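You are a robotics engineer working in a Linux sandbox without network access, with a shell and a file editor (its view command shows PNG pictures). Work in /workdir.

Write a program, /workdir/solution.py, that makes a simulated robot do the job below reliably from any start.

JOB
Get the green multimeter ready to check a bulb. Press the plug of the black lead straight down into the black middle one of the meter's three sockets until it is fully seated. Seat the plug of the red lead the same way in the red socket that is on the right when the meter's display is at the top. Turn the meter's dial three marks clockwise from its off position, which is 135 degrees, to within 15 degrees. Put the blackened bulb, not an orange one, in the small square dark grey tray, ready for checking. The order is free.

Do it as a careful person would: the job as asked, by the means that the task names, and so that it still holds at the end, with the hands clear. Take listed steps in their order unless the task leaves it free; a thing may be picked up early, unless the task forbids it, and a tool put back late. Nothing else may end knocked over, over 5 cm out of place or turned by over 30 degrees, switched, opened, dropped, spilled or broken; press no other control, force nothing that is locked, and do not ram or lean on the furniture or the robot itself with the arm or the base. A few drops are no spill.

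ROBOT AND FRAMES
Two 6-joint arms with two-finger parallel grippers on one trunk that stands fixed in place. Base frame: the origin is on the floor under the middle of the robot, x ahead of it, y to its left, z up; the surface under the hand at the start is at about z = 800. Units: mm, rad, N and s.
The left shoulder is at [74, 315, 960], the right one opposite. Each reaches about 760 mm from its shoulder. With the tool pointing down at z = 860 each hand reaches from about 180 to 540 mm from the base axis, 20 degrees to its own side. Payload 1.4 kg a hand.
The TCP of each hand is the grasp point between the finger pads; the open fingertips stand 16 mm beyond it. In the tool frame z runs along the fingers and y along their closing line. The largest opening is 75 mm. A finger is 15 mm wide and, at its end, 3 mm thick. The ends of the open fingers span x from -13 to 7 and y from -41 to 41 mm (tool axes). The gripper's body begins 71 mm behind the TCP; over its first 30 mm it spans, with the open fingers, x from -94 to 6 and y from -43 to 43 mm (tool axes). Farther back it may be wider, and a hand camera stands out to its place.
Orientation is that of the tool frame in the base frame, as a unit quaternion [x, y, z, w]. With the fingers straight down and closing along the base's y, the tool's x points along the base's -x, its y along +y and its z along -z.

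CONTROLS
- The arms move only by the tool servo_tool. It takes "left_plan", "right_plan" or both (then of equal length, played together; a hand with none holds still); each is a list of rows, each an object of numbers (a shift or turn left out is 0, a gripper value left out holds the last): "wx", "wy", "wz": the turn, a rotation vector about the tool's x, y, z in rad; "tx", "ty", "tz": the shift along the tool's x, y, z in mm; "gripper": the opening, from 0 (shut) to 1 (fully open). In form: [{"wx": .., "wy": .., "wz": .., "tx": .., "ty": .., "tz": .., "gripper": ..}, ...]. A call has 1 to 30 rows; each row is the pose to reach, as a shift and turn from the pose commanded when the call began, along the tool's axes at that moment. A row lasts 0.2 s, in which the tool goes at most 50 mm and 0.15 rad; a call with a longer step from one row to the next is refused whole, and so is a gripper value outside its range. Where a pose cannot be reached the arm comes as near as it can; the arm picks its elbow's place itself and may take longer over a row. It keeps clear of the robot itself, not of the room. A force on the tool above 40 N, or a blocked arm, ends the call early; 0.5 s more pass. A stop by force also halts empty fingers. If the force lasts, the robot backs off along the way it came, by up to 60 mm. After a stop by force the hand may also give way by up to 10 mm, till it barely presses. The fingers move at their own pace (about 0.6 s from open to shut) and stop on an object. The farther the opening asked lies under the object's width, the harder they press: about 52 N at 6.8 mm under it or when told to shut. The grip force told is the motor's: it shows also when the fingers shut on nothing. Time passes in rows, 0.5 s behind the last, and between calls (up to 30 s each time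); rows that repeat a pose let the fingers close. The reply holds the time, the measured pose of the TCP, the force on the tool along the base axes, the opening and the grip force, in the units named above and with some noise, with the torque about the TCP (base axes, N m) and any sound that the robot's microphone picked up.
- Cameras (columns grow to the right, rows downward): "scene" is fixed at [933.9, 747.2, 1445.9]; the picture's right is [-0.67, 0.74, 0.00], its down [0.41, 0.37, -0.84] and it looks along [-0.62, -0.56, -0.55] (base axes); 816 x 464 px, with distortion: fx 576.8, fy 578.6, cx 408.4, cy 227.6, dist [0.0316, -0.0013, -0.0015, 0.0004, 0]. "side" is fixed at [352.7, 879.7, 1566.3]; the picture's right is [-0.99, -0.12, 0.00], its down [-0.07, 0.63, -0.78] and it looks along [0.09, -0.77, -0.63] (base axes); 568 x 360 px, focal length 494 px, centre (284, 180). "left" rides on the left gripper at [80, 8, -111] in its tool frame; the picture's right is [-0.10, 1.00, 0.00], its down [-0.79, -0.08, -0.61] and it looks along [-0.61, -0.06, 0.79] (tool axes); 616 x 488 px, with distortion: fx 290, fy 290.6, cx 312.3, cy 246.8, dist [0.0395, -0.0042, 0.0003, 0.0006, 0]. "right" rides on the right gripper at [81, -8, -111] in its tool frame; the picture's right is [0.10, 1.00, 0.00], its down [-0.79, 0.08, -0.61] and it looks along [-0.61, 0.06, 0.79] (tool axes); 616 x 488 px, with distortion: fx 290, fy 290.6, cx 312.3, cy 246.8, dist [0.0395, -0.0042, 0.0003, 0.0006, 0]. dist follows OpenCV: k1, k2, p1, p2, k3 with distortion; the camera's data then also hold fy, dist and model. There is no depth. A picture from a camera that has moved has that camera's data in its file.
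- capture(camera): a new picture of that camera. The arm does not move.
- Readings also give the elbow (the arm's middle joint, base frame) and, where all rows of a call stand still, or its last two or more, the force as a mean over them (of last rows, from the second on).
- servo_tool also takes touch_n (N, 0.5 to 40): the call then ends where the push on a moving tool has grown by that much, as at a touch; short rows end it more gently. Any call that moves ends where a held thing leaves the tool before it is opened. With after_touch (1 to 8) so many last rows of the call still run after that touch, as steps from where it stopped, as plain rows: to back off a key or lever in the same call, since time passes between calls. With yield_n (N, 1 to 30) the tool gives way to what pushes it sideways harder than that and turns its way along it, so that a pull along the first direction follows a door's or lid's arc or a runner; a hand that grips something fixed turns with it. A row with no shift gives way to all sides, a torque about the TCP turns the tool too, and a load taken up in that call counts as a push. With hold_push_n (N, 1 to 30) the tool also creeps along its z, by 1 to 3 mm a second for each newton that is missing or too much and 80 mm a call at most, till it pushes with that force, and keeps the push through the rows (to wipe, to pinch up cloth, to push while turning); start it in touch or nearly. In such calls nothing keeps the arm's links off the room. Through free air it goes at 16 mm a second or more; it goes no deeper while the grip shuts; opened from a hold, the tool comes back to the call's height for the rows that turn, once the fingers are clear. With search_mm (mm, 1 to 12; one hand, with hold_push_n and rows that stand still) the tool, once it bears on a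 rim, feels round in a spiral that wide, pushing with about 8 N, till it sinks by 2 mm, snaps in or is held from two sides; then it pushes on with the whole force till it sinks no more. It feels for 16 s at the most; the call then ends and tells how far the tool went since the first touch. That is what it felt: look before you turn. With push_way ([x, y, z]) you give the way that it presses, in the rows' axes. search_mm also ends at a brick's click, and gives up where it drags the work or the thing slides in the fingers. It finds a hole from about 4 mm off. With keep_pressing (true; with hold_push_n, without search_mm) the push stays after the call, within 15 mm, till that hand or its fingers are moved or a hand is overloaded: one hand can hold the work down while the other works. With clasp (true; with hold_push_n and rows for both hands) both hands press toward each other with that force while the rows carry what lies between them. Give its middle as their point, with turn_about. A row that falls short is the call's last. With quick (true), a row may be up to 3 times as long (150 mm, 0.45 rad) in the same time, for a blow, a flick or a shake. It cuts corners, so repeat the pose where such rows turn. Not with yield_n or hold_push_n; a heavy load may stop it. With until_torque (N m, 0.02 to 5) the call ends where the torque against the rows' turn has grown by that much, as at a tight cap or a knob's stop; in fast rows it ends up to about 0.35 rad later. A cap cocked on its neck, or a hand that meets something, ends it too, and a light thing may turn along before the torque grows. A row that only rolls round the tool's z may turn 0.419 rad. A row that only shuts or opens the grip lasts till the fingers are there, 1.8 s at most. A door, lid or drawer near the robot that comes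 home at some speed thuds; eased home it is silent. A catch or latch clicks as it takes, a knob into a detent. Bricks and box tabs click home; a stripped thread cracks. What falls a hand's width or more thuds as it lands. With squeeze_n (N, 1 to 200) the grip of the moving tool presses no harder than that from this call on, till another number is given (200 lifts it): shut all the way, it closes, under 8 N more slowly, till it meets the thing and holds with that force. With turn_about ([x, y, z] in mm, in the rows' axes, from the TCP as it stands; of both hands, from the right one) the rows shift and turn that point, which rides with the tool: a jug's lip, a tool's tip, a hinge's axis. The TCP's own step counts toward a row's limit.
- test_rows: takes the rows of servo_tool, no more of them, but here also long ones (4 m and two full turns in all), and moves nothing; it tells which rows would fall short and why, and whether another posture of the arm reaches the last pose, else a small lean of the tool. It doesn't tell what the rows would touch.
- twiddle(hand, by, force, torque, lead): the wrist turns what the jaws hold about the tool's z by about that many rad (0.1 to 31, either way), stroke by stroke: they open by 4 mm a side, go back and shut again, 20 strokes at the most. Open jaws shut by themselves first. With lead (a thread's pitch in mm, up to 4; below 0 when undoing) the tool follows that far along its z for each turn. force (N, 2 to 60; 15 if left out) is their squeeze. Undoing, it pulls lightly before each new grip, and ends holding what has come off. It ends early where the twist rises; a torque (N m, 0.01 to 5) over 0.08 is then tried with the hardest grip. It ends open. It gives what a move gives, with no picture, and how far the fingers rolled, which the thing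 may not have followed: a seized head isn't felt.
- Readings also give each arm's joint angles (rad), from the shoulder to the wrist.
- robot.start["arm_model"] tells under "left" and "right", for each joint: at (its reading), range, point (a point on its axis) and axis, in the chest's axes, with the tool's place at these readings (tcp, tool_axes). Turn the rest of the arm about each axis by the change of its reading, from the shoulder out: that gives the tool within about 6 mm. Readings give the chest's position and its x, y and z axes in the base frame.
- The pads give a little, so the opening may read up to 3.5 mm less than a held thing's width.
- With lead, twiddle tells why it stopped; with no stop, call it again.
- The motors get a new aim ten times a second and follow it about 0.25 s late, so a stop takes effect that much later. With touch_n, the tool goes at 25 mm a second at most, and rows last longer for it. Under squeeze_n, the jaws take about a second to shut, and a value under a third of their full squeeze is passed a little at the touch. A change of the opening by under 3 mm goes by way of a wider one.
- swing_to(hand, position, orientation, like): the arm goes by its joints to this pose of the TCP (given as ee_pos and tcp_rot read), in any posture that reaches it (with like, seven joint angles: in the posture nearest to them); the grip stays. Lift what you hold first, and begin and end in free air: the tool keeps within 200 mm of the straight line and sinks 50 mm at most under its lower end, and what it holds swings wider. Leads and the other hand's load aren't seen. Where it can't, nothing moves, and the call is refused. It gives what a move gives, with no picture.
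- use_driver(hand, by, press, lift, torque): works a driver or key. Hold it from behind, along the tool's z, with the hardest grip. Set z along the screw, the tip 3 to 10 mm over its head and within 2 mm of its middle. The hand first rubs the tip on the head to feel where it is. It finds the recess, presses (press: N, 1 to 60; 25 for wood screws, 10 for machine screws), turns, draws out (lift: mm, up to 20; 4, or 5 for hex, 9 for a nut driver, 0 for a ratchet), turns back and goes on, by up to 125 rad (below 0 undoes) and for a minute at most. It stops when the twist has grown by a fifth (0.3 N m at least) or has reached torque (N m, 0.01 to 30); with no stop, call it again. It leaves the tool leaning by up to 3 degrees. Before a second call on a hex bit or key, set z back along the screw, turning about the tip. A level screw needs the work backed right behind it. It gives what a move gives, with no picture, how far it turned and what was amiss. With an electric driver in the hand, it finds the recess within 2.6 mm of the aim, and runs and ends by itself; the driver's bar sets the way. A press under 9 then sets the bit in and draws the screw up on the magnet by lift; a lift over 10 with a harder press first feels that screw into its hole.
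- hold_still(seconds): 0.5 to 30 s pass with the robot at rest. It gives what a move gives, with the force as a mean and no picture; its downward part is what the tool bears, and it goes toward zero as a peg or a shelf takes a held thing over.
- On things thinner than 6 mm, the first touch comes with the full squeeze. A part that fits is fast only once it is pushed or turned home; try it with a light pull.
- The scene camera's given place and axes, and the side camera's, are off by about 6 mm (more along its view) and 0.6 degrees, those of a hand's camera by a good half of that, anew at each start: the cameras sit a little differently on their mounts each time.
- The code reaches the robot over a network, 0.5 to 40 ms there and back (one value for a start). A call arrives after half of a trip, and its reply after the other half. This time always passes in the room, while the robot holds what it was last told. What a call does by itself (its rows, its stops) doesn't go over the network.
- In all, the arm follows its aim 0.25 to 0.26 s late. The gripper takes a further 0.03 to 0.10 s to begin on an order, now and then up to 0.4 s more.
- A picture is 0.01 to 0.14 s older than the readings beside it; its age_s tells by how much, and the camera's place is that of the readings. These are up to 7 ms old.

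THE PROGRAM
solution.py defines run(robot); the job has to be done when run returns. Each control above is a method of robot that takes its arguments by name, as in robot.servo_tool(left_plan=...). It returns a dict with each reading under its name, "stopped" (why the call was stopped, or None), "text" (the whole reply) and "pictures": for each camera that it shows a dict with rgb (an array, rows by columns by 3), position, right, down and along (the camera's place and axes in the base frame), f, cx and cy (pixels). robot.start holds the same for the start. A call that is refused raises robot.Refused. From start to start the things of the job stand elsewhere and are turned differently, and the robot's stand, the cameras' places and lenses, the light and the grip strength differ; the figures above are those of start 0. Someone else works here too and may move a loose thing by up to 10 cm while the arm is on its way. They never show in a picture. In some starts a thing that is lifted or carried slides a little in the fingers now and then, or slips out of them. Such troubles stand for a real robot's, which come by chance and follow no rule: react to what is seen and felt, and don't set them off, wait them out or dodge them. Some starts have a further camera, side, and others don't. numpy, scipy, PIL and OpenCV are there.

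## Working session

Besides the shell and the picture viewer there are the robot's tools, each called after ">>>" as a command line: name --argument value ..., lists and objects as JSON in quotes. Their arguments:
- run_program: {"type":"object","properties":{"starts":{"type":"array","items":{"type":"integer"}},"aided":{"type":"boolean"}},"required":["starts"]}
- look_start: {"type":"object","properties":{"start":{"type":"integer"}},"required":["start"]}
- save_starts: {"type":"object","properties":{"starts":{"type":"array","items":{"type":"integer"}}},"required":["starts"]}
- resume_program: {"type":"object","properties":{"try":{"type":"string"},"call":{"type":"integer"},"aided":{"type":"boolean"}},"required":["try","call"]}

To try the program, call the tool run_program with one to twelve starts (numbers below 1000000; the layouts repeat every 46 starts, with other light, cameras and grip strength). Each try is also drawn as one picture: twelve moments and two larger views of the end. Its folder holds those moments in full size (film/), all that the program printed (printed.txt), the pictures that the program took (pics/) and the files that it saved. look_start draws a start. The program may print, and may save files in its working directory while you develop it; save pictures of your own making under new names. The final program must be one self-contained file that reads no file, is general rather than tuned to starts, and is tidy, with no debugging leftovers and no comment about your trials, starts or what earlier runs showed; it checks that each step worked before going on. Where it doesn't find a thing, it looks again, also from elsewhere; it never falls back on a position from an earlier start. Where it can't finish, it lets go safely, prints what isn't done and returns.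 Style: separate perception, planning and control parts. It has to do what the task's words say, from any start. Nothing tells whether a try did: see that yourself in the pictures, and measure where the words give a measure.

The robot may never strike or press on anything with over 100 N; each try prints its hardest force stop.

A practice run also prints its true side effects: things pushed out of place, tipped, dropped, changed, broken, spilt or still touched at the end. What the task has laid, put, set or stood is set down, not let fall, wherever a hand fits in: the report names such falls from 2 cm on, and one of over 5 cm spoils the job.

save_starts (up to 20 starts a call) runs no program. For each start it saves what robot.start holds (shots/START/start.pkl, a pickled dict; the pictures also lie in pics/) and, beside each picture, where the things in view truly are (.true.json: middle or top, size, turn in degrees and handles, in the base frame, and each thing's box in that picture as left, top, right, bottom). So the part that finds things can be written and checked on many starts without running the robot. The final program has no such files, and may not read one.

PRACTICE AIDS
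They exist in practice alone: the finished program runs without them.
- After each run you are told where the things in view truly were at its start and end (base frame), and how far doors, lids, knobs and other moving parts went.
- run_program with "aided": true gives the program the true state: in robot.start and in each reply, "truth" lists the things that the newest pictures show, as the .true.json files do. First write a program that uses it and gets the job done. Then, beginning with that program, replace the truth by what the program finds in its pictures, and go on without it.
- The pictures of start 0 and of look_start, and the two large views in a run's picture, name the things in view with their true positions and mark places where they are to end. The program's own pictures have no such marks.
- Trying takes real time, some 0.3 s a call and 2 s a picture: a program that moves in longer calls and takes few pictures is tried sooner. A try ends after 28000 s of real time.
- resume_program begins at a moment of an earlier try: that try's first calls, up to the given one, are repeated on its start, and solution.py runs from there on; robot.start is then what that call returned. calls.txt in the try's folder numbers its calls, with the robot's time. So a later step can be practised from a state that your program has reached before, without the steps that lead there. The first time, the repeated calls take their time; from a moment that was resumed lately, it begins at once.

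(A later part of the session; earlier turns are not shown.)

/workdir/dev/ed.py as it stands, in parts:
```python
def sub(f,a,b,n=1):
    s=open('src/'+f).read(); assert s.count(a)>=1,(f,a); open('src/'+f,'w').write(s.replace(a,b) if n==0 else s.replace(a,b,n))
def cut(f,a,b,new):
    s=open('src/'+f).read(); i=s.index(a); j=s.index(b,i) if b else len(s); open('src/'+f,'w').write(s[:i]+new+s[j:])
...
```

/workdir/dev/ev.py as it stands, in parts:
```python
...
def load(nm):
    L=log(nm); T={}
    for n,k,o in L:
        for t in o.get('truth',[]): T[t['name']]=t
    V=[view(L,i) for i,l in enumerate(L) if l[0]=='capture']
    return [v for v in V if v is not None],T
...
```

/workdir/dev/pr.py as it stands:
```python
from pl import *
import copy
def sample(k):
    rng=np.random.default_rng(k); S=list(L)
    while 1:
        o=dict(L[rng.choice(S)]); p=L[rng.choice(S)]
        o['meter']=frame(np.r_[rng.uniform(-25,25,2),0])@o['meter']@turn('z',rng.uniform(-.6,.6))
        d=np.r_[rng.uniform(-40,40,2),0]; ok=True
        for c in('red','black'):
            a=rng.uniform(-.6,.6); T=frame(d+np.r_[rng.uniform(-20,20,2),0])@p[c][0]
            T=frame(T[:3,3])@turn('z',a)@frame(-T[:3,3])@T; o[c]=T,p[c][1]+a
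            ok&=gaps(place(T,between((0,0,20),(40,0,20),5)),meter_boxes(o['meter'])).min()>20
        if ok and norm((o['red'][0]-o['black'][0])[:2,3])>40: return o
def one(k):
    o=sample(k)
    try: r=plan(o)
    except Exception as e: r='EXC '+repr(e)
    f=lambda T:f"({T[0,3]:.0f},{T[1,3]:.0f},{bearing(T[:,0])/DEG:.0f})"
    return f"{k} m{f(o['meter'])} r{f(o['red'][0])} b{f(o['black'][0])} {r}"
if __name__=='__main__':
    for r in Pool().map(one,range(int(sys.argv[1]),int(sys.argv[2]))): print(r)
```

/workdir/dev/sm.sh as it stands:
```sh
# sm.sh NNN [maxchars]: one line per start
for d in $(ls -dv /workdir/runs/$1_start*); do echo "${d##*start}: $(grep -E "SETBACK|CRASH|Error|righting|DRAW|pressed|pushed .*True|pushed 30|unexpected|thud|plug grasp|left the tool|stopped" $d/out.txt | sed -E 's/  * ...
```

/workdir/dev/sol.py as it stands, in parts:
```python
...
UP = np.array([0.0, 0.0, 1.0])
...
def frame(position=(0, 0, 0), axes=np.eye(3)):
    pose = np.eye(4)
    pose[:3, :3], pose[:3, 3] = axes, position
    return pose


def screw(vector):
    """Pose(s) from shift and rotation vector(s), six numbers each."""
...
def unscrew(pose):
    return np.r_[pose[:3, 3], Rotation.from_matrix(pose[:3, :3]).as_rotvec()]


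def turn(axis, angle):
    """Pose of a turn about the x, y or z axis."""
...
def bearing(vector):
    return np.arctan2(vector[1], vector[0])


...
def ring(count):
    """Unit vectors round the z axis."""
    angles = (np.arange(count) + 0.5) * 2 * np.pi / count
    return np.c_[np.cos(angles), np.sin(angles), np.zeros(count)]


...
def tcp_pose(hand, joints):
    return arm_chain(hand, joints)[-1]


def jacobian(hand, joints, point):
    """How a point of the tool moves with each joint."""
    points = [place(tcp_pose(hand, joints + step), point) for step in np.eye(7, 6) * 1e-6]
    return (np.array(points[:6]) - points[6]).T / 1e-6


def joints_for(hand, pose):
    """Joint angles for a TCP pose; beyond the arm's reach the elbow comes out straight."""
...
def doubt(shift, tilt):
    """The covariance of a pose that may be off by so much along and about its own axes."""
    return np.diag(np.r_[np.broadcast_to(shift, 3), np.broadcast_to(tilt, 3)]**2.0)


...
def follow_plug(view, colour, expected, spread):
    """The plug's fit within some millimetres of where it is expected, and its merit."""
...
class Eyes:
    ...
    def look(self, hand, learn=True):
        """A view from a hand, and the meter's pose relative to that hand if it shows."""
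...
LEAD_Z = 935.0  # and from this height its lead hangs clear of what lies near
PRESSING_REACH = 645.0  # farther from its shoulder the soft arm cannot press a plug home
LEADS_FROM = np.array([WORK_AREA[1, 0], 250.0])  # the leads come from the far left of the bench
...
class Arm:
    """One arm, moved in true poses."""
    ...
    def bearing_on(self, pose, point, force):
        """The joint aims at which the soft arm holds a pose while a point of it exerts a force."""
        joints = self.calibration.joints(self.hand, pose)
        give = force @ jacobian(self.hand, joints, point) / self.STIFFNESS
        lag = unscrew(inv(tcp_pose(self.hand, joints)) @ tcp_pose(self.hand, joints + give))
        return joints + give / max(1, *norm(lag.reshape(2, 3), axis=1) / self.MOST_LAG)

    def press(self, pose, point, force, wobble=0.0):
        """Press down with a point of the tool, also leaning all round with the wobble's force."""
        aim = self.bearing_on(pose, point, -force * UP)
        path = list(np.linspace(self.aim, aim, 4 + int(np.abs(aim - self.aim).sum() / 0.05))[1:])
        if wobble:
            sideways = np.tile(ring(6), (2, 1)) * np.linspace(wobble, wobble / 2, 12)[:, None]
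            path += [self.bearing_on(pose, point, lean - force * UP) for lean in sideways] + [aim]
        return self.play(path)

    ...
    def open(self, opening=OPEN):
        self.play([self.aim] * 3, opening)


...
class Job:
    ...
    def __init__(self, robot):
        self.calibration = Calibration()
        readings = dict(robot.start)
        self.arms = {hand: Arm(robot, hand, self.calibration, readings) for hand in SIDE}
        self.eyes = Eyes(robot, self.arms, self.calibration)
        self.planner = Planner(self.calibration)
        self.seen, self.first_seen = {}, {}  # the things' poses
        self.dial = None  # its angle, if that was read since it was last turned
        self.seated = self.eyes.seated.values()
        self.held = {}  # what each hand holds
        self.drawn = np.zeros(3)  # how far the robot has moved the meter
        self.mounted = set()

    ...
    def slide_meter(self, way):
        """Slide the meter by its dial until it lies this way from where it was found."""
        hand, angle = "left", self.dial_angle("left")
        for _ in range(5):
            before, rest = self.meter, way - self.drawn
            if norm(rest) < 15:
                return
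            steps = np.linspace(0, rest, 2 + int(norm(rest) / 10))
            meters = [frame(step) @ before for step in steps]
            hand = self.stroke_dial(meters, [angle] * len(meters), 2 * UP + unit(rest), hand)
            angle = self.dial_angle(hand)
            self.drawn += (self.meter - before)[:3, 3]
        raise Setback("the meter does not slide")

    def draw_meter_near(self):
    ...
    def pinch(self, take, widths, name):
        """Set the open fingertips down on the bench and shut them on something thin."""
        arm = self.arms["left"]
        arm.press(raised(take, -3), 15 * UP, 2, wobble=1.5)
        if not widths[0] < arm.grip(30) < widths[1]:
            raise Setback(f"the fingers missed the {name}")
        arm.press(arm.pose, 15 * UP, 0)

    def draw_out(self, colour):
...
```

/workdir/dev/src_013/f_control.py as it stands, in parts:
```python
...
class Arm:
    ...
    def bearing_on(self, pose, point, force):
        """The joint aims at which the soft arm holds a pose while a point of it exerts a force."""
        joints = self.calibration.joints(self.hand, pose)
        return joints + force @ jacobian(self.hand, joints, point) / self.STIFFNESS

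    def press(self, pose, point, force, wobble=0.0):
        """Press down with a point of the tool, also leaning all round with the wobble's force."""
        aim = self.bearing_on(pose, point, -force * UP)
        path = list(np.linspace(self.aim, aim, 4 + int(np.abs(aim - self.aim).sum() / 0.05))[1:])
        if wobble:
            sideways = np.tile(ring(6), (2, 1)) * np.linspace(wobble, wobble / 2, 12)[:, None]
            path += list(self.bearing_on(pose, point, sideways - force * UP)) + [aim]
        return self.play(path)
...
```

```bash
cd /workdir/dev; python - <<'E'
from ed import *
sub(G,'''        arm = self.arms["left"]
        for short in (12, 0, None):
            view, _ = self.eyes.look("left")
            fit, merit = follow_plug(view, colour, plug, doubt(3, (0.15, 0.08, 0.12)))
            plug = fit.pose if merit > 0.4 else plug
''','''        arm, spread = self.arms["left"], doubt(3, (0.15, 0.08, 0.12))
        for short in (12, 0, None):
            view, _ = self.eyes.look("left")
            fit, merit = follow_plug(view, colour, plug, spread)
            plug = fit.pose if merit > 0.4 else plug
            if merit > 0.7:  # from where it was clearly seen, it can only rock between the fingers
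                spread = doubt((1, 2, 0.7), (0.15, 0.03, 0.06))
''')
sub(G,'''        self.drawn = np.zeros(3)  # how far the robot has moved the meter
''','''        self.drawn, self.turned = np.zeros(3), 0.0  # how the robot has moved the meter
''')
sub(G,'''        """Slide the meter by its dial until it lies this way from where it was found."""''',
'''        """Slide the meter by its dial until it lies this way from where it was found.

        On the way it is turned back, no faster than the dial's detent will bear."""''')
sub(G,'''            meters = [frame(step) @ before for step in steps]
''','''            rate = np.clip(-self.turned / norm(rest), -0.003, 0.003)
            meters = [frame(step) @ before @ turn("z", rate * norm(step)) for step in steps]
''')
sub(G,'''            self.drawn += (self.meter - before)[:3, 3]
''','''            self.drawn += (self.meter - before)[:3, 3]
            self.turned += bearing((inv(before) @ self.meter)[:, 0])
''')
sub(E,"PRESSING_REACH = 645.0","PRESSING_REACH = 615.0")
cut(F,"        give = force @ jacobian","    def press(",'''        return joints + force @ jacobian(self.hand, joints, point) / self.STIFFNESS

    def curbed(self, aim):
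        """As much of the way to an aim as the arm may trail by."""
        joints = self.joints
        lag = unscrew(inv(tcp_pose(self.hand, joints)) @ tcp_pose(self.hand, aim))
        return joints + (aim - joints) / max(1, *norm(lag.reshape(2, 3), axis=1) / self.MOST_LAG)

''')
sub(F,'''        aim = self.bearing_on(pose, point, -force * UP)
        path = list(''','''        def leaning(sideways):
            return self.curbed(self.bearing_on(pose, point, sideways - force * UP))

        aim = leaning(0)
        path = list(''')
sub(F,'''            sideways = np.tile(ring(6), (2, 1)) * np.linspace(wobble, wobble / 2, 12)[:, None]
            path += [self.bearing_on(pose, point, lean - force * UP) for lean in sideways] + [aim]
''','''            spiral = np.tile(ring(6), (2, 1)) * np.linspace(wobble, wobble / 2, 12)[:, None]
            path += [*map(leaning, spiral), aim]
''')
E
sh go.sh none.py; grep -n "def move_meter" -A8 src/d_calibration.py; python - <<'E'
from sol import *
import pickle,glob
# lag at blocked stops
for d in sorted(glob.glob('../runs/02[789]*_start*')):
    if 'was blocked' not in open(d+'/out.txt').read(): continue
    log=pickle.load(open(d+'/log.pkl','rb')); P=lambda o:frame(o['left_ee_pos'],Rotation.from_quat(o['left_tcp_rot']).as_matrix())
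    cmd=P(log[0][2]); s=''
    for i,(n,k,o) in enumerate(log):
        if n!='servo_tool' or 'left_plan' not in k: continue
        rows=[cmd@screw(np.array([r[x] for x in Arm.ROW_KEYS])) for r in k['left_plan']]
        lag=np.array([norm(unscrew(inv(P(o))@r).reshape(2,3),axis=1) for r in rows])
        if o['stopped'] or 'out of reach' in o['text']:
            cmd=P(o)
            if 'blocked' in o['text']: s+=f" B{i}:{lag[-1,0]:.0f}/{lag[-1,1]:.2f}"
        else:
            cmd=rows[-1]
            if lag[-1,0]>110: s+=f" ok{i}:{lag[-1,0]:.0f}/{lag[-1,1]:.2f}"
    print(d[8:],s[:400])
E
```

```text
41:    def move_meter(self, shift):
42-        """The robot has slid the meter by about this much, along the meter's own axes."""
43-        if norm(shift) > 1:
44-            self.doubt_meter(15, self.meter() @ frame(shift))
45-
46-    def observe(self, hand, joints, meter_in_tool, noise):
47-        def miss(state):
48-            return unscrew(inv(self.meter(state)) @ self.tool(hand, joints, state) @ meter_in_tool)
49-
027_start1026  B218:112/0.31 B220:119/0.35 B222:120/0.34
028_start1034  B390:99/0.30 B392:120/0.38
028_start1114  B207:116/0.34
028_start1118  B198:118/0.34 B277:110/0.31 B279:120/0.34
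028_start1126  B544:116/0.36 B546:117/0.36
029_start1164  B137:118/0.33 B229:112/0.31 B231:126/0.36 B233:131/0.40 B262:110/0.30 B264:128/0.37 B872:112/0.33
029_start1182  B126:118/0.34 B169:112/0.31 B171:120/0.35 B173:121/0.35
```

```bash
cd /workdir/dev; cat > bl.py <<'E'
from sol import *
import pickle,glob,re
from multiprocessing import Pool
def one(d):
    try: log=pickle.load(open(d+'/log.pkl','rb'))
    except: return []
    P=lambda o:frame(o['left_ee_pos'],Rotation.from_quat(o['left_tcp_rot']).as_matrix())
    cmd=P(log[0][2]); R=[]
    for i,(n,k,o) in enumerate(log):
        if n!='servo_tool' or 'left_plan' not in k: continue
        rows=[cmd@screw(np.array([r[x] for x in Arm.ROW_KEYS])) for r in k['left_plan']]
        m=re.search(r'stopped in row (\d+)',o['text']); last=rows[int(m[1])-1] if m else rows[-1]
        lag=norm(unscrew(inv(P(o))@last).reshape(2,3),axis=1); dq=joints_for('left',last)-joints_for('left',P(o))
        if lag[0]>75 or lag[1]>0.22: R.append((lag[0],lag[1],'blocked' in o['text'],d[8:],i,int(m[1]) if m else 0,len(rows),dq.round(2),np.round(o['left_contact_force']),'snap' in o['text']))
        cmd=P(o) if o['stopped'] or 'out of reach' in o['text'] else rows[-1]
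    return R
if __name__=='__main__':
    R=sorted(sum(Pool().map(one,sorted(glob.glob('../runs/02[1-9]*_start*'))),[]),key=lambda r:r[0]); pickle.dump(R,open('bl.pkl','wb'))
    ok=[r for r in R if not r[2]]; B=[r for r in R if r[2]]
    p=lambda r:print(f'{r[0]:.0f} {r[1]:.3f}',*r[2:])
    for r in ok[-6:]+sorted(ok,key=lambda r:r[1])[-6:]+B[:10]+sorted(B,key=lambda r:r[1])[:6]: p(r)
E
python bl.py
```

```text
110 0.309 False 022_start654 240 0 17 [ 0.    0.11  0.06  0.14  0.04 -0.01] [ 0. -0. 16.] False
111 0.327 False 027_start1023 140 0 18 [-0.    0.16  0.01  0.1  -0.19  0.  ] [-3.  2. 18.] False
112 0.308 False 021_start654 182 0 17 [ 0.    0.11  0.08  0.12  0.04 -0.  ] [ 2. -1. 15.] False
127 0.370 False 027_start1023 142 0 18 [-0.    0.14  0.1   0.06 -0.23  0.01] [-3. -0. 22.] False
134 0.392 False 027_start1023 144 0 17 [-0.    0.17  0.05  0.09 -0.24  0.01] [-4.  1. 23.] False
138 0.407 False 027_start1023 146 0 16 [-0.    0.17  0.07  0.1  -0.24  0.01] [-3.  0. 23.] False
105 0.325 False 028_start1117 326 0 17 [ 0.    0.08  0.06  0.18 -0.06 -0.  ] [ 1. -1. 13.] True
111 0.327 False 027_start1023 140 0 18 [-0.    0.16  0.01  0.1  -0.19  0.  ] [-3.  2. 18.] False
98 0.329 False 023_start49 210 0 16 [-0.01  0.13  0.09  0.1  -0.08  0.  ] [-1.  1. 28.] False
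127 0.370 False 027_start1023 142 0 18 [-0.    0.14  0.1   0.06 -0.23  0.01] [-3. -0. 22.] False
134 0.392 False 027_start1023 144 0 17 [-0.    0.17  0.05  0.09 -0.24  0.01] [-4.  1. 23.] False
138 0.407 False 027_start1023 146 0 16 [-0.    0.17  0.07  0.1  -0.24  0.01] [-3.  0. 23.] False
93 0.265 True 026_start60 826 16 16 [-0.    0.08  0.04  0.14  0.04 -0.  ] [-1. -0.  0.] False
99 0.298 True 028_start1034 390 6 6 [-0.    0.08  0.05  0.17  0.01  0.  ] [ 1. -0.  2.] True
100 0.275 True 026_start60 797 16 16 [ 0.    0.1   0.03  0.14  0.03 -0.  ] [ 1. -1.  0.] False
109 0.331 True 026_start60 184 16 16 [0.   0.09 0.04 0.19 0.03 0.01] [ 0. -1.  1.] True
110 0.313 True 028_start1118 277 16 16 [ 0.    0.1   0.04  0.17  0.06 -0.  ] [-1. -0.  2.] True
110 0.296 True 029_start1164 262 6 6 [ 0.    0.11  0.04  0.15  0.03 -0.01] [-0.  1.  1.] False
112 0.323 True 024_start60 200 7 7 [0.   0.1  0.03 0.18 0.04 0.  ] [ 1. -1. -0.] True
112 0.309 True 027_start1026 218 7 7 [ 0.    0.1   0.06  0.15  0.05 -0.01] [ 2. -2. -0.] False
112 0.308 True 029_start1182 169 7 7 [0.   0.1  0.05 0.16 0.01 0.  ] [-1.  1. -0.] False
112 0.330 True 029_start1164 872 16 16 [0.   0.11 0.05 0.17 0.03 0.  ] [-1. -1.  1.] False
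93 0.265 True 026_start60 826 16 16 [-0.    0.08  0.04  0.14  0.04 -0.  ] [-1. -0.  0.] False
100 0.275 True 026_start60 797 16 16 [ 0.    0.1   0.03  0.14  0.03 -0.  ] [ 1. -1.  0.] False
110 0.296 True 029_start1164 262 6 6 [ 0.    0.11  0.04  0.15  0.03 -0.01] [-0.  1.  1.] False
99 0.298 True 028_start1034 390 6 6 [-0.    0.08  0.05  0.17  0.01  0.  ] [ 1. -0.  2.] True
112 0.308 True 029_start1182 169 7 7 [0.   0.1  0.05 0.16 0.01 0.  ] [-1.  1. -0.] False
112 0.308 True 029_start1164 229 6 6 [-0.    0.09  0.06  0.16 -0.   -0.01] [-0.  0.  1.] False
```

```bash
cd /workdir/dev; cp src_028/f_control.py src/f_control.py; sh go.sh none.py; python pl.py 10 14 32 6 28; python pr.py 0 300 > pr_new.txt; grep "STUCK\|EXC" pr_new.txt | cut -c1-170; python -c "
print([46*27+l for l in (14,32,10,22,28,30,18,33)]+[46*28+l for l in (14,32,10,12)])"
```

```text
10 r l37 k0 t0 s30 w-34 e0.94 c1 | b l37 k0 t0 s10 w-60 e1.01 c2
14 r l37 k0 t-180 s30 w-226 e0.96 c9 | b l37 k0 t0 s20 w-61 e0.96 c2
32 r l37 k0 t0 s20 w-43 e1.03 c1 | b l37 k0 t0 s10 w-59 e1.02 c2
6 r l37 k40 t0 s10 w-81 e0.97 c2 | b l37 k0 t0 s-20 w-110 e1.07 c4
28 r l33 k-10 t0 s0 w-92 e0.81 c5 | b l37 k0 t0 s0 w-93 e1.06 c3
13 m(580,61,70) r(494,172,160) b(544,211,-98) r STUCK | b l37 k-10 t180 s0 w112 e1.03 c3
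18 m(573,34,58) r(437,98,86) b(417,178,-21) r STUCK | b l37 k0 t0 s-10 w-86 e1.05 c2
33 m(621,29,71) r(458,118,-31) b(527,314,-137) r STUCK | b l37 k0 t-180 s20 w-229 e0.98 c9
226 m(572,68,109) r(513,141,30) b(413,155,-149) r STUCK | b l37 k0 t180 s20 w141 e0.96 c5
[1256, 1274, 1252, 1264, 1270, 1272, 1260, 1275, 1302, 1320, 1298, 1300]
```

>>> run_program --starts '[1256,1274,1252,1264,1270,1272,1260,1275,1302,1320,1298,1300]' --aided true

```text
start 1256: the program ran to its end; ended at 725 s after 339 calls; force stops 0; side effects: none; picture: runs/030_start1256/film.png
truly, at the start (base frame, mm): 
truly, at the end (base frame, mm): 
truly, parts that move: green multimeter dial turns from 0 (shut) to 180 (open) degrees: 0 at the start, 0 to 135.6 on the way, 135.5 at the end; green multimeter light button slides from 0 (shut) to 2 (open) mm: -0 at the start, -0 to -0 on the way, -0 at the end; green multimeter max button slides from 0 (shut) to 2 (open) mm: -0 at the start, -0 to -0 on the way, -0 at the end; green multimeter hold button slides from 0 (shut) to 2 (open) mm: -0 at the start, -0 to -0 on the way, -0 at the end; green multimeter rel button slides from 0 (shut) to 2 (open) mm: -0 at the start, -0 to -0 on the way, -0 at the end; left bench drawer slides from 0 (shut) to 320 (open) mm: 0 at the start, 0 to 0 on the way, 0 at the end

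start 1274: the program ran to its end; ended at 443 s after 210 calls; force stops 0; side effects: none; picture: runs/030_start1274/film.png
truly, at the start (base frame, mm): 
truly, at the end (base frame, mm): black lead plug middle [651.0, 30.0, 841.0], turned 84.0 degrees; green multimeter middle [564.0, 34.0, 819.0], turned 88.0 degrees; red lead plug middle [652.0, 54.0, 841.0], turned 93.0 degrees; green multimeter dial middle [581.0, 33.0, 843.0], turned to 135.4 degrees (shut 0.0, open 180.0); blackened bulb middle [377.0, -166.0, 815.0], turned -142.0 degrees; small tray middle [364.0, -168.0, 810.0], turned 97.0 degrees; blue ring lug middle [591.0, -376.0, 803.0], turned -85.0 degrees; right bench drawer middle [455.0, -540.0, 684.0], slid to 0.0 (shut 0.0, open 320.0); green ring lug middle [625.0, -364.0, 803.0], turned -89.0 degrees; relay middle [610.0, -250.0, 820.0], turned -40.0 degrees; indicator bulb middle [657.0, 382.0, 811.0], turned -50.0 degrees; yellow ring lug middle [659.0, -352.0, 803.0], turned -93.0 degrees; black bench probe middle [629.0, 257.0, 805.0], turned 179.0 degrees; socket wrench middle [615.0, -584.0, 806.0], turned -81.0 degrees; left bench drawer middle [455.0, 140.0, 684.0], slid to 0.0 (shut 0.0, open 320.0); blue phase wire middle [673.0, -479.0, 804.0]
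truly, parts that move: green multimeter dial turns from 0 (shut) to 180 (open) degrees: 0 at the start, 0 to 136.1 on the way, 135.4 at the end; right bench drawer slides from 0 (shut) to 320 (open) mm: 0 at the start, 0 to 0 on the way, 0 at the end; left bench drawer slides from 0 (shut) to 320 (open) mm: 0 at the start, 0 to 0 on the way, 0 at the end; green multimeter max button slides from 0 (shut) to 2 (open) mm: -0 at the start, -0 to -0 on the way, -0 at the end; green multimeter light button slides from 0 (shut) to 2 (open) mm: -0 at the start, -0 to -0 on the way, -0 at the end; green multimeter rel button slides from 0 (shut) to 2 (open) mm: -0 at the start, -0 to -0 on the way, -0 at the end; green multimeter hold button slides from 0 (shut) to 2 (open) mm: -0 at the start, -0 to -0 on the way, -0 at the end; tester power switch turns from -16 (shut) to 16 (open) degrees: -16 at the start, -16 to -16 on the way, -16 at the end

start 1252: the program ran to its end; ended at 627 s after 291 calls; force stops 0; side effects: none; picture: runs/030_start1252/film.png
truly, at the start (base frame, mm): black lead plug middle [525.0, 264.0, 816.0], turned 75.0 degrees; green multimeter middle [624.0, 43.0, 819.0], turned 89.0 degrees; red lead plug middle [508.0, 221.0, 816.0], turned 49.0 degrees; green multimeter dial middle [641.0, 43.0, 843.0], turned to 0.0 degrees (shut 0.0, open 180.0); blackened bulb middle [580.0, -101.0, 811.0], turned -90.0 degrees; small tray middle [404.0, -21.0, 810.0], turned 178.0 degrees; blue ring lug middle [641.0, -376.0, 803.0], turned -85.0 degrees; relay middle [660.0, -250.0, 820.0], turned -40.0 degrees; left bench drawer middle [505.0, 140.0, 684.0], slid to 0.0 (shut 0.0, open 320.0); green ring lug middle [675.0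, -364.0, 803.0], turned -89.0 degrees; black bench probe middle [678.0, 266.0, 805.0], turned 174.0 degrees; green multimeter rel button middle [598.0, 69.0, 840.0], slid to -0.0 (shut 0.0, open 2.0); green multimeter max button middle [598.0, 52.0, 840.0], slid to -0.0 (shut 0.0, open 2.0); yellow ring lug middle [709.0, -352.0, 803.0], turned -93.0 degrees; right bench drawer middle [505.0, -540.0, 684.0], slid to 0.0 (shut 0.0, open 320.0); indicator bulb middle [707.0, 382.0, 811.0], turned -50.0 degrees
truly, at the end (base frame, mm): black lead plug middle [702.0, 49.0, 841.0], turned 79.0 degrees; green multimeter middle [616.0, 50.0, 819.0], turned 90.0 degrees; red lead plug middle [702.0, 73.0, 841.0], turned 97.0 degrees; green multimeter dial middle [633.0, 50.0, 843.0], turned to 134.7 degrees (shut 0.0, open 180.0); blackened bulb middle [415.0, -16.0, 815.0], turned -121.0 degrees; small tray middle [404.0, -21.0, 810.0], turned 178.0 degrees; blue ring lug middle [641.0, -376.0, 803.0], turned -85.0 degrees; right bench drawer middle [505.0, -540.0, 684.0], slid to 0.0 (shut 0.0, open 320.0); green ring lug middle [675.0, -364.0, 803.0], turned -89.0 degrees; relay middle [660.0, -250.0, 820.0], turned -40.0 degrees; yellow ring lug middle [709.0, -352.0, 803.0], turned -93.0 degrees; socket wrench middle [665.0, -584.0, 806.0], turned -81.0 degrees; left bench drawer middle [505.0, 140.0, 684.0], slid to 0.0 (shut 0.0, open 320.0)
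truly, parts that move: green multimeter dial turns from 0 (shut) to 180 (open) degrees: 0 at the start, 0 to 135.6 on the way, 134.7 at the end; left bench drawer slides from 0 (shut) to 320 (open) mm: 0 at the start, 0 to 0 on the way, 0 at the end; green multimeter rel button slides from 0 (shut) to 2 (open) mm: -0 at the start, -0 to -0 on the way, -0 at the end; green multimeter max button slides from 0 (shut) to 2 (open) mm: -0 at the start, -0 to -0 on the way, -0 at the end; right bench drawer slides from 0 (shut) to 320 (open) mm: 0 at the start, 0 to 0 on the way, 0 at the end; green multimeter hold button slides from 0 (shut) to 2 (open) mm: -0 at the start, -0 to -0 on the way, -0 at the end; green multimeter light button slides from 0 (shut) to 2 (open) mm: -0 at the start, -0 to -0 on the way, -0 at the end; tester power switch turns from -16 (shut) to 16 (open) degrees: -16 at the start, -16 to -16 on the way, -16 at the end

start 1264: the program ran to its end; ended at 458 s after 216 calls; force stops 0; side effects: none; picture: runs/030_start1264/film.png
truly, at the start (base frame, mm): black lead plug middle [722.0, 219.0, 816.0], turned -38.0 degrees; green multimeter middle [475.0, 58.0, 819.0], turned 93.0 degrees; red lead plug middle [546.0, 154.0, 815.0], turned -76.0 degrees; green multimeter dial middle [492.0, 59.0, 843.0], turned to 0.0 degrees (shut 0.0, open 180.0); blackened bulb middle [580.0, -101.0, 811.0], turned -90.0 degrees; small tray middle [452.0, -206.0, 810.0], turned 176.0 degrees; green multimeter rel button middle [448.0, 82.0, 840.0], slid to -0.0 (shut 0.0, open 2.0); green multimeter max button middle [448.0, 65.0, 840.0], slid to -0.0 (shut 0.0, open 2.0); green multimeter light button middle [449.0, 48.0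, 840.0], slid to -0.0 (shut 0.0, open 2.0); blue ring lug middle [641.0, -376.0, 803.0], turned -85.0 degrees; relay middle [660.0, -250.0, 820.0], turned -40.0 degrees; green multimeter hold button middle [450.0, 32.0, 840.0], slid to -0.0 (shut 0.0, open 2.0); left bench drawer middle [505.0, 140.0, 684.0], slid to 0.0 (shut 0.0, open 320.0); green ring lug middle [675.0, -364.0, 803.0], turned -89.0 degrees; black bench probe middle [677.0, 267.0, 805.0], turned 174.0 degrees; yellow ring lug middle [709.0, -352.0, 803.0], turned -93.0 degrees
truly, at the end (base frame, mm): black lead plug middle [545.0, 65.0, 841.0], turned -91.0 degrees; green multimeter middle [475.0, 59.0, 819.0], turned 95.0 degrees; red lead plug middle [543.0, 84.0, 841.0], turned -71.0 degrees; green multimeter dial middle [492.0, 60.0, 843.0], turned to 135.0 degrees (shut 0.0, open 180.0); blackened bulb middle [463.0, -204.0, 815.0], turned 166.0 degrees; small tray middle [452.0, -206.0, 810.0], turned 176.0 degrees; green multimeter rel button middle [447.0, 81.0, 840.0], slid to -0.0 (shut 0.0, open 2.0); right bench drawer middle [505.0, -540.0, 684.0], slid to 0.0 (shut 0.0, open 320.0); blue ring lug middle [641.0, -376.0, 803.0], turned -85.0 degrees; green multimeter max button middle [448.0, 65.0, 840.0], slid to -0.0 (shut 0.0, open 2.0); green multimeter light button middle [450.0, 48.0, 840.0], slid to -0.0 (shut 0.0, open 2.0); green multimeter hold button middle [451.0, 31.0, 840.0], slid to -0.0 (shut 0.0, open 2.0); green ring lug middle [675.0, -364.0, 803.0], turned -89.0 degrees; relay middle [660.0, -250.0, 820.0], turned -40.0 degrees; left bench drawer middle [505.0, 140.0, 684.0], slid to 0.0 (shut 0.0, open 320.0); black bench probe middle [666.0, 266.0, 805.0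], turned 174.0 degrees
truly, parts that move: green multimeter dial turns from 0 (shut) to 180 (open) degrees: 0 at the start, 0 to 135 on the way, 135 at the end; green multimeter rel button slides from 0 (shut) to 2 (open) mm: -0 at the start, -0 to -0 on the way, -0 at the end; green multimeter max button slides from 0 (shut) to 2 (open) mm: -0 at the start, -0 to -0 on the way, -0 at the end; green multimeter light button slides from 0 (shut) to 2 (open) mm: -0 at the start, -0 to -0 on the way, -0 at the end; green multimeter hold button slides from 0 (shut) to 2 (open) mm: -0 at the start, -0 to -0 on the way, -0 at the end; left bench drawer slides from 0 (shut) to 320 (open) mm: 0 at the start, 0 to 0 on the way, 0 at the end; right bench drawer slides from 0 (shut) to 320 (open) mm: 0 at the start, 0 to 0 on the way, 0 at the end; tester power switch turns from -16 (shut) to 16 (open) degrees: -16 at the start, -16 to -16 on the way, -16 at the end

start 1270: the program ran to its end; ended at 435 s after 181 calls; force stops 0; side effects: none; picture: runs/030_start1270/film.png
truly, at the start (base frame, mm): 
truly, at the end (base frame, mm): black lead plug middle [509.0, -98.0, 841.0], turned 49.0 degrees; green multimeter middle [452.0, -33.0, 819.0], turned 40.0 degrees; red lead plug middle [527.0, -82.0, 841.0], turned 66.0 degrees; green multimeter dial middle [463.0, -46.0, 843.0], turned to 135.0 degrees (shut 0.0, open 180.0); blackened bulb middle [475.0, -302.0, 815.0], turned 153.0 degrees; small tray middle [466.0, -304.0, 810.0], turned -39.0 degrees; blue ring lug middle [641.0, -476.0, 803.0], turned -85.0 degrees; relay middle [660.0, -350.0, 820.0], turned -40.0 degrees; green multimeter hold button middle [416.0, -29.0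, 840.0], slid to -0.0 (shut 0.0, open 2.0); green ring lug middle [675.0, -464.0, 803.0], turned -89.0 degrees; green multimeter light button middle [429.0, -19.0, 840.0], slid to -0.0 (shut 0.0, open 2.0); green multimeter max button middle [442.0, -8.0, 840.0], slid to -0.0 (shut 0.0, open 2.0); right bench drawer middle [505.0, -640.0, 684.0], slid to 0.0 (shut 0.0, open 320.0); relay middle [680.0, -220.0, 820.0], turned -76.0 degrees; green multimeter rel button middle [455.0, 3.0, 840.0], slid to -0.0 (shut 0.0, open 2.0); yellow ring lug middle [709.0, -452.0, 803.0], turned -93.0 degrees
truly, parts that move: green multimeter dial turns from 0 (shut) to 180 (open) degrees: 0 at the start, 0 to 135 on the way, 135 at the end; green multimeter hold button slides from 0 (shut) to 2 (open) mm: -0 at the start, -0 to -0 on the way, -0 at the end; green multimeter light button slides from 0 (shut) to 2 (open) mm: -0 at the start, -0 to -0 on the way, -0 at the end; green multimeter max button slides from 0 (shut) to 2 (open) mm: -0 at the start, -0 to -0 on the way, -0 at the end; right bench drawer slides from 0 (shut) to 320 (open) mm: 0 at the start, 0 to 0 on the way, 0 at the end; green multimeter rel button slides from 0 (shut) to 2 (open) mm: -0 at the start, -0 to -0 on the way, -0 at the end; left bench drawer slides from 0 (shut) to 320 (open) mm: 0 at the start, 0 to 0 on the way, 0 at the end

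start 1272: the program ran to its end; ended at 398 s after 192 calls; force stops 0; side effects: none; picture: runs/030_start1272/film.png
truly, at the start (base frame, mm): black lead plug middle [619.0, 272.0, 816.0], turned -54.0 degrees; green multimeter middle [544.0, -34.0, 819.0], turned -102.0 degrees; red lead plug middle [515.0, 174.0, 816.0], turned 133.0 degrees; green multimeter dial middle [527.0, -30.0, 843.0], turned to 0.0 degrees (shut 0.0, open 180.0); blackened bulb middle [580.0, -151.0, 811.0], turned -90.0 degrees; small tray middle [466.0, -251.0, 810.0], turned -58.0 degrees; relay middle [660.0, -300.0, 820.0], turned -40.0 degrees; blue ring lug middle [641.0, -426.0, 803.0], turned -85.0 degrees; green multimeter rel button middle [564.0, -64.0, 840.0], slid to -0.0 (shut 0.0, open 2.0); black bench probe middle [678.0, 216.0, 805.0], turned 174.0 degrees; green multimeter max button middle [567.0, -47.0, 840.0], slid to -0.0 (shut 0.0, open 2.0); left bench drawer middle [505.0, 90.0, 684.0], slid to 0.0 (shut 0.0, open 320.0); green ring lug middle [675.0, -414.0, 803.0], turned -89.0 degrees; relay middle [680.0, -170.0, 820.0], turned -76.0 degrees; indicator bulb middle [707.0, 332.0, 811.0], turned -50.0 degrees; green multimeter light button middle [571.0, -31.0, 840.0], slid to -0.0 (shut 0.0, open 2.0)
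truly, at the end (base frame, mm): black lead plug middle [457.0, -17.0, 841.0], turned -69.0 degrees; green multimeter middle [541.0, -32.0, 819.0], turned -103.0 degrees; red lead plug middle [468.0, -38.0, 841.0], turned 69.0 degrees; green multimeter dial middle [525.0, -28.0, 843.0], turned to 135.0 degrees (shut 0.0, open 180.0); blackened bulb middle [479.0, -242.0, 815.0], turned -79.0 degrees; small tray middle [466.0, -251.0, 810.0], turned -58.0 degrees; blue ring lug middle [641.0, -426.0, 803.0], turned -85.0 degrees; right bench drawer middle [505.0, -590.0, 684.0], slid to 0.0 (shut 0.0, open 320.0); relay middle [660.0, -300.0, 820.0], turned -40.0 degrees; green ring lug middle [675.0, -414.0, 803.0], turned -89.0 degrees; black bench probe middle [658.0, 222.0, 805.0], turned 159.0 degrees; green multimeter rel button middle [561.0, -62.0, 840.0], slid to -0.0 (shut 0.0, open 2.0); indicator bulb middle [707.0, 332.0, 811.0], turned -50.0 degrees; yellow ring lug middle [709.0, -402.0, 803.0], turned -93.0 degrees; green multimeter max button middle [565.0, -46.0, 840.0], slid to -0.0 (shut 0.0, open 2.0)
truly, parts that move: green multimeter dial turns from 0 (shut) to 180 (open) degrees: 0 at the start, 0 to 135 on the way, 135 at the end; green multimeter rel button slides from 0 (shut) to 2 (open) mm: -0 at the start, -0 to -0 on the way, -0 at the end; green multimeter max button slides from 0 (shut) to 2 (open) mm: -0 at the start, -0 to -0 on the way, -0 at the end; left bench drawer slides from 0 (shut) to 320 (open) mm: 0 at the start, 0 to 0 on the way, 0 at the end; green multimeter light button slides from 0 (shut) to 2 (open) mm: -0 at the start, -0 to -0 on the way, -0 at the end; right bench drawer slides from 0 (shut) to 320 (open) mm: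 0 at the start, 0 to 0 on the way, 0 at the end; green multimeter hold button slides from 0 (shut) to 2 (open) mm: -0 at the start, -0 to -0 on the way, -0 at the end

start 1260: the program ran to its end; ended at 329 s after 153 calls; force stops 0; side effects: none; picture: runs/030_start1260/film.png
truly, at the start (base frame, mm): black lead plug middle [680.0, 270.0, 816.0], turned -136.0 degrees; green multimeter middle [444.0, 97.0, 819.0], turned -3.0 degrees; red lead plug middle [532.0, 170.0, 816.0], turned -175.0 degrees; green multimeter dial middle [443.0, 80.0, 843.0], turned to 0.0 degrees (shut 0.0, open 180.0); blackened bulb middle [580.0, -151.0, 811.0], turned -90.0 degrees; small tray middle [457.0, -96.0, 810.0], turned 127.0 degrees; green multimeter hold button middle [420.0, 125.0, 840.0], slid to -0.0 (shut 0.0, open 2.0); green multimeter light button middle [437.0, 124.0, 840.0], slid to -0.0 (shut 0.0, open 2.0); green multimeter max button middle [454.0, 123.0, 840.0], slid to -0.0 (shut 0.0, open 2.0); green multimeter rel button middle [471.0, 122.0, 840.0], slid to -0.0 (shut 0.0, open 2.0); relay middle [660.0, -300.0, 820.0], turned -40.0 degrees; blue ring lug middle [641.0, -426.0, 803.0], turned -85.0 degrees; green ring lug middle [675.0, -414.0, 803.0], turned -89.0 degrees; black bench probe middle [678.0, 216.0, 805.0], turned 174.0 degrees; left bench drawer middle [505.0, 90.0, 684.0], slid to 0.0 (shut 0.0, open 320.0); relay middle [680.0, -170.0, 820.0], turned -76.0 degrees
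truly, at the end (base frame, mm): black lead plug middle [440.0, 28.0, 841.0], turned 180.0 degrees; green multimeter middle [444.0, 98.0, 819.0], turned -3.0 degrees; red lead plug middle [470.0, 19.0, 841.0], turned 95.0 degrees; green multimeter dial middle [443.0, 81.0, 843.0], turned to 134.9 degrees (shut 0.0, open 180.0); blackened bulb middle [462.0, -97.0, 815.0], turned -166.0 degrees; small tray middle [457.0, -96.0, 810.0], turned 127.0 degrees; green multimeter hold button middle [421.0, 125.0, 840.0], slid to -0.0 (shut 0.0, open 2.0); green multimeter light button middle [437.0, 124.0, 840.0], slid to -0.0 (shut 0.0, open 2.0); green multimeter max button middle [454.0, 123.0, 840.0], slid to -0.0 (shut 0.0, open 2.0); green multimeter rel button middle [471.0, 122.0, 840.0], slid to -0.0 (shut 0.0, open 2.0); blue ring lug middle [641.0, -426.0, 803.0], turned -85.0 degrees; right bench drawer middle [505.0, -590.0, 684.0], slid to 0.0 (shut 0.0, open 320.0); relay middle [660.0, -300.0, 820.0], turned -40.0 degrees; green ring lug middle [675.0, -414.0, 803.0], turned -89.0 degrees
truly, parts that move: green multimeter dial turns from 0 (shut) to 180 (open) degrees: 0 at the start, 0 to 135.3 on the way, 134.9 at the end; green multimeter hold button slides from 0 (shut) to 2 (open) mm: -0 at the start, -0 to -0 on the way, -0 at the end; green multimeter light button slides from 0 (shut) to 2 (open) mm: -0 at the start, -0 to -0 on the way, -0 at the end; green multimeter max button slides from 0 (shut) to 2 (open) mm: -0 at the start, -0 to -0 on the way, -0 at the end; green multimeter rel button slides from 0 (shut) to 2 (open) mm: -0 at the start, -0 to -0 on the way, -0 at the end; left bench drawer slides from 0 (shut) to 320 (open) mm: 0 at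 the start, 0 to 0 on the way, 0 at the end; right bench drawer slides from 0 (shut) to 320 (open) mm: 0 at the start, 0 to 0 on the way, 0 at the end

start 1275: the program ran to its end; ended at 367 s after 174 calls; force stops 0; side effects: none; picture: runs/030_start1275/film.png
truly, at the start (base frame, mm): 
truly, at the end (base frame, mm): 
truly, parts that move: green multimeter dial turns from 0 (shut) to 180 (open) degrees: 0 at the start, 0 to 135.2 on the way, 135.2 at the end; green multimeter light button slides from 0 (shut) to 2 (open) mm: -0 at the start, -0 to -0 on the way, -0 at the end; green multimeter hold button slides from 0 (shut) to 2 (open) mm: -0 at the start, -0 to -0 on the way, -0 at the end; green multimeter max button slides from 0 (shut) to 2 (open) mm: -0 at the start, -0 to -0 on the way, -0 at the end; green multimeter rel button slides from 0 (shut) to 2 (open) mm: -0 at the start, -0 to -0 on the way, -0 at the end

start 1302: the program ran to its end; ended at 581 s after 276 calls; force stops 0; side effects: none; picture: runs/030_start1302/film.png
truly, at the start (base frame, mm): 
truly, at the end (base frame, mm): 
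truly, parts that move: green multimeter dial turns from 0 (shut) to 180 (open) degrees: 0 at the start, 0 to 135.2 on the way, 135.2 at the end; green multimeter light button slides from 0 (shut) to 2 (open) mm: -0 at the start, -0 to -0 on the way, -0 at the end; green multimeter hold button slides from 0 (shut) to 2 (open) mm: -0 at the start, -0 to -0 on the way, -0 at the end; green multimeter max button slides from 0 (shut) to 2 (open) mm: -0 at the start, -0 to -0 on the way, -0 at the end; green multimeter rel button slides from 0 (shut) to 2 (open) mm: -0 at the start, -0 to -0 on the way, -0 at the end; tester power switch turns from -16 (shut) to 16 (open) degrees: -16 at the start, -16 to -16 on the way, -16 at the end; left bench drawer slides from 0 (shut) to 320 (open) mm: 0 at the start, 0 to 0 on the way, 0 at the end

start 1320: the program ran to its end; ended at 481 s after 261 calls; force stops 0; side effects: none; picture: runs/030_start1320/film.png
truly, at the start (base frame, mm): 
truly, at the end (base frame, mm): black lead plug middle [648.0, 38.0, 841.0], turned 87.0 degrees; green multimeter middle [561.0, 39.0, 819.0], turned 89.0 degrees; red lead plug middle [648.0, 61.0, 841.0], turned 98.0 degrees; green multimeter dial middle [578.0, 39.0, 843.0], turned to 135.6 degrees (shut 0.0, open 180.0); blackened bulb middle [530.0, -101.0, 811.0], turned -90.0 degrees; small tray middle [364.0, -168.0, 810.0], turned 97.0 degrees; blue ring lug middle [591.0, -376.0, 803.0], turned -85.0 degrees; right bench drawer middle [455.0, -540.0, 684.0], slid to 0.0 (shut 0.0, open 320.0); green ring lug middle [625.0, -364.0, 803.0], turned -89.0 degrees; relay middle [610.0, -250.0, 820.0], turned -40.0 degrees; yellow ring lug middle [659.0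, -352.0, 803.0], turned -93.0 degrees; indicator bulb middle [657.0, 382.0, 811.0], turned -50.0 degrees; black bench probe middle [629.0, 261.0, 805.0], turned 177.0 degrees; socket wrench middle [615.0, -584.0, 806.0], turned -81.0 degrees; blue phase wire middle [673.0, -479.0, 804.0]; green multimeter rel button middle [536.0, 65.0, 840.0], slid to -0.0 (shut 0.0, open 2.0)
truly, parts that move: green multimeter dial turns from 0 (shut) to 180 (open) degrees: 0 at the start, 0 to 136.4 on the way, 135.6 at the end; left bench drawer slides from 0 (shut) to 320 (open) mm: 0 at the start, 0 to 0 on the way, 0 at the end; green multimeter rel button slides from 0 (shut) to 2 (open) mm: -0 at the start, -0 to -0 on the way, -0 at the end; green multimeter max button slides from 0 (shut) to 2 (open) mm: -0 at the start, -0 to -0 on the way, -0 at the end; green multimeter light button slides from 0 (shut) to 2 (open) mm: -0 at the start, -0 to -0 on the way, -0 at the end; green multimeter hold button slides from 0 (shut) to 2 (open) mm: -0 at the start, -0 to -0 on the way, -0 at the end; tester power switch turns from -16 (shut) to 16 (open) degrees: -16 at the start, -16 to -16 on the way, -16 at the end; right bench drawer slides from 0 (shut) to 320 (open) mm: 0 at the start, 0 to 0 on the way, 0 at the end

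start 1298: the program did not end by itself; ended at 322 s after 157 calls; force stops 0; side effects: bench meter was pushed out of place; bench meter red plug is still touched; picture: runs/030_start1298/film.png
truly, at the start (base frame, mm): black lead plug middle [525.0, 264.0, 816.0], turned 75.0 degrees; green multimeter middle [624.0, 43.0, 819.0], turned 89.0 degrees; red lead plug middle [508.0, 221.0, 816.0], turned 49.0 degrees; green multimeter dial middle [641.0, 43.0, 843.0], turned to 0.0 degrees (shut 0.0, open 180.0); blackened bulb middle [580.0, -101.0, 811.0], turned -90.0 degrees; small tray middle [404.0, -21.0, 810.0], turned 178.0 degrees; blue ring lug middle [641.0, -376.0, 803.0], turned -85.0 degrees; relay middle [660.0, -250.0, 820.0], turned -40.0 degrees; left bench drawer middle [505.0, 140.0, 684.0], slid to 0.0 (shut 0.0, open 320.0); green ring lug middle [675.0, -364.0, 803.0], turned -89.0 degrees; black bench probe middle [678.0, 266.0, 805.0], turned 174.0 degrees; green multimeter rel button middle [598.0, 69.0, 840.0], slid to -0.0 (shut 0.0, open 2.0); green multimeter max button middle [598.0, 52.0, 840.0], slid to -0.0 (shut 0.0, open 2.0); yellow ring lug middle [709.0, -352.0, 803.0], turned -93.0 degrees; right bench drawer middle [505.0, -540.0, 684.0], slid to 0.0 (shut 0.0, open 320.0); indicator bulb middle [707.0, 382.0, 811.0], turned -50.0 degrees
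truly, at the end (base frame, mm): black lead plug middle [529.0, 281.0, 805.0], turned 91.0 degrees; green multimeter middle [540.0, 122.0, 819.0], turned 94.0 degrees; red lead plug middle [627.0, 150.0, 863.0], turned 97.0 degrees; green multimeter dial middle [557.0, 123.0, 843.0], turned to 135.0 degrees (shut 0.0, open 180.0); blackened bulb middle [422.0, -18.0, 815.0], turned 162.0 degrees; small tray middle [404.0, -21.0, 810.0], turned 178.0 degrees; red bench probe middle [680.0, 166.0, 805.0], turned 177.0 degrees; green multimeter rel button middle [512.0, 145.0, 840.0], slid to -0.0 (shut 0.0, open 2.0); green multimeter max button middle [513.0, 128.0, 840.0], slid to -0.0 (shut 0.0, open 2.0); green multimeter light button middle [514.0, 112.0, 840.0], slid to -0.0 (shut 0.0, open 2.0); green multimeter hold button middle [515.0, 95.0, 840.0], slid to -0.0 (shut 0.0, open 2.0); black bench probe middle [686.0, 291.0, 806.0], turned 170.0 degrees; red bench lead middle [785.0, 201.0, 809.0]; black bench lead middle [777.0, 263.0, 804.0]; left bench drawer middle [505.0, 140.0, 684.0], slid to 0.0 (shut 0.0, open 320.0); blown fuse middle [669.0, -63.0, 802.0], turned -30.0 degrees
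truly, parts that move: green multimeter dial turns from 0 (shut) to 180 (open) degrees: 0 at the start, 0 to 135 on the way, 135 at the end; left bench drawer slides from 0 (shut) to 320 (open) mm: 0 at the start, 0 to 0 on the way, 0 at the end; green multimeter rel button slides from 0 (shut) to 2 (open) mm: -0 at the start, -0 to -0 on the way, -0 at the end; green multimeter max button slides from 0 (shut) to 2 (open) mm: -0 at the start, -0 to -0 on the way, -0 at the end; right bench drawer slides from 0 (shut) to 320 (open) mm: 0 at the start, 0 to 0 on the way, 0 at the end; green multimeter hold button slides from 0 (shut) to 2 (open) mm: -0 at the start, -0 to -0 on the way, -0 at the end; green multimeter light button slides from 0 (shut) to 2 (open) mm: -0 at the start, -0 to -0 on the way, -0 at the end; tester power switch turns from -16 (shut) to 16 (open) degrees: -16 at the start, -16 to -16 on the way, -16 at the end

start 1300: the program ran to its end; ended at 408 s after 188 calls; force stops 0; side effects: none; picture: runs/030_start1300/film.png
truly, at the start (base frame, mm): 
truly, at the end (base frame, mm): black lead plug middle [567.0, 6.0, 841.0], turned 60.0 degrees; green multimeter middle [485.0, 33.0, 819.0], turned 73.0 degrees; red lead plug middle [558.0, 32.0, 841.0], turned -88.0 degrees; green multimeter dial middle [502.0, 28.0, 843.0], turned to 135.0 degrees (shut 0.0, open 180.0); blackened bulb middle [354.0, -192.0, 815.0], turned -142.0 degrees; small tray middle [349.0, -197.0, 810.0], turned 56.0 degrees; blue ring lug middle [541.0, -376.0, 803.0], turned -85.0 degrees; green ring lug middle [575.0, -364.0, 803.0], turned -89.0 degrees; right bench drawer middle [405.0, -540.0, 684.0], slid to 0.0 (shut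 0.0, open 320.0); indicator bulb middle [607.0, 382.0, 811.0], turned -50.0 degrees; black bench probe middle [578.0, 262.0, 805.0], turned 177.0 degrees; relay middle [560.0, -250.0, 820.0], turned -40.0 degrees; yellow ring lug middle [609.0, -352.0, 803.0], turned -93.0 degrees; socket wrench middle [565.0, -584.0, 806.0], turned -81.0 degrees; green multimeter rel button middle [468.0, 65.0, 840.0], slid to -0.0 (shut 0.0, open 2.0); blue phase wire middle [623.0, -479.0, 804.0]
truly, parts that move: green multimeter dial turns from 0 (shut) to 180 (open) degrees: 0 at the start, 0 to 135 on the way, 135 at the end; green multimeter rel button slides from 0 (shut) to 2 (open) mm: -0 at the start, -0 to -0 on the way, -0 at the end; left bench drawer slides from 0 (shut) to 320 (open) mm: 0 at the start, 0 to 0 on the way, 0 at the end; green multimeter max button slides from 0 (shut) to 2 (open) mm: -0 at the start, -0 to -0 on the way, -0 at the end; green multimeter light button slides from 0 (shut) to 2 (open) mm: -0 at the start, -0 to -0 on the way, -0 at the end; green multimeter hold button slides from 0 (shut) to 2 (open) mm: -0 at the start, -0 to -0 on the way, -0 at the end; tester power switch turns from -16 (shut) to 16 (open) degrees: -16 at the start, -16 to -16 on the way, -16 at the end; right bench drawer slides from 0 (shut) to 320 (open) mm: 0 at the start, 0 to 0 on the way, 0 at the end
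```

```bash
cd /workdir/dev; sh sm.sh 030 700; echo; cat ../runs/030_start1320/printed.txt; echo ---; ls -la ../runs/030_start1298/; cat ../runs/030_start1298/printed.txt | tail; tail -5 ../runs/030_start1298/calls.txt | cut -c1-300;  tail -5 ../runs/030_start1298/out.txt
```

```text
1252: 113 l37k0t0;[1.4 -0.7 -0.6];[-0.5 -1.7 -0.5];[-3.2 0.8 -0.4];[-0.8 0.4 -6.9];178 P12 snap;200 !there is no way to grip the black plug;200 righting;214 l37k0t0;[0.2 0.4 -7.2];243 P12 snap;
1256: 105 l37k0t-180;[2.2 1.4 1.];[4.2 -0.1 -5.6];145 P12 snap;185 l37k0t0;[1.4 -1.1 -3.9];[4.9 -1.1 -3.8];[3.5 -0.2 -3.8];[1.7 1.1 -3.8];[1. 1.2 -3.7];[5.9 -0.1 -10.1];289 P15 snap;
1260: 56 l17k-10t0;[-1.1 0. -6.8];83 P12 snap;96 l41k10t180;[1.7 -5.2 -0.1];[1.6 -0.3 -3.4];139 P12 snap;
1264: 83 l33k0t-180;[2.8 -0.4 -5.8];112 P12 snap;125 !there is no way to grip the black plug;125 righting;142 l33k0t180;[-0.2 -0.6 1.4];[4.6 -2.3 1.4];[5.4 -0.3 -4.5];191 P12 snap;
1270: 77 l33k-10t0;[1.7 0.3 -7.6];120 P12 snap;133 l37k0t0;[-1.8 0.3 -6.5];167 P12 snap;
1272: 83 l29k0t0;[0.9 0. -4.2];111 P12 snap;124 l29k0t-180;[-0.7 2.2 0.1];[3.3 -1.8 -0.1];[2.1 0. -5.7];178 P12 snap;
1274: 98 l37k0t0;[1.4 0.6 -8.3];125 P12 snap;138 l37k0t0;[-0.1 0.5 -8.];171 P12 snap;
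1275: 64 l29k0t0;[1. 0.2 -7.3];94 P12 snap;107 l5k10t0;[1.8 -0.4 0.7];[-0.9 -0.1 -5.];152 P12 snap;
1298: 
1300: 90 l33k0t-180;[3.5 -0.5 -5.7];119 P12 snap;132 l33k0t0;[1.9 0.1 -0.3];[-2. 0. -6.4];174 P12 snap;
1302: 109 l37k0t-180;[0.9 0.5 1.1];[4.6 -0.4 -5.3];150 P12 snap;190 l37k0t0;[0.6 -0.7 -1.9];[2. 2.2 -1.9];[2.1 0.4 -8.3];244 P12 snap;
1320: 32 !no way to take the bulb to the tray;57 !no way to take the bulb to the tray;142 l37k0t0;[1.1 0.4 -7.5];174 P12 snap;187 l37k0t0;[0.6 0.2 -7.7];211 P12 snap;

---
total 1636
drwxr-xr-x   4 agent agent    4096 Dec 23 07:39 .
drwxr-xr-x 166 agent agent    4096 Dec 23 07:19 ..
-rw-r--r--   1 agent agent    3283 Jan  1  1970 calls.txt
drwxr-xr-x   2 agent agent    4096 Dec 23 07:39 film
-rw-r--r--   1 agent agent 1552263 Jan  1  1970 film.png
-rw-r--r--   1 agent agent       0 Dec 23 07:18 out.txt
drwxr-xr-x   2 agent agent    4096 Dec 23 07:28 pics
-rw-r--r--   1 agent agent       0 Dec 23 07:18 printed.txt
-rw-r--r--   1 agent agent  100171 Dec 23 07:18 solution.py
153 307.0 s servo_tool
154 309.3 s servo_tool
155 311.6 s servo_tool
156 314.0 s servo_tool
157 321.7 s servo_tool
```

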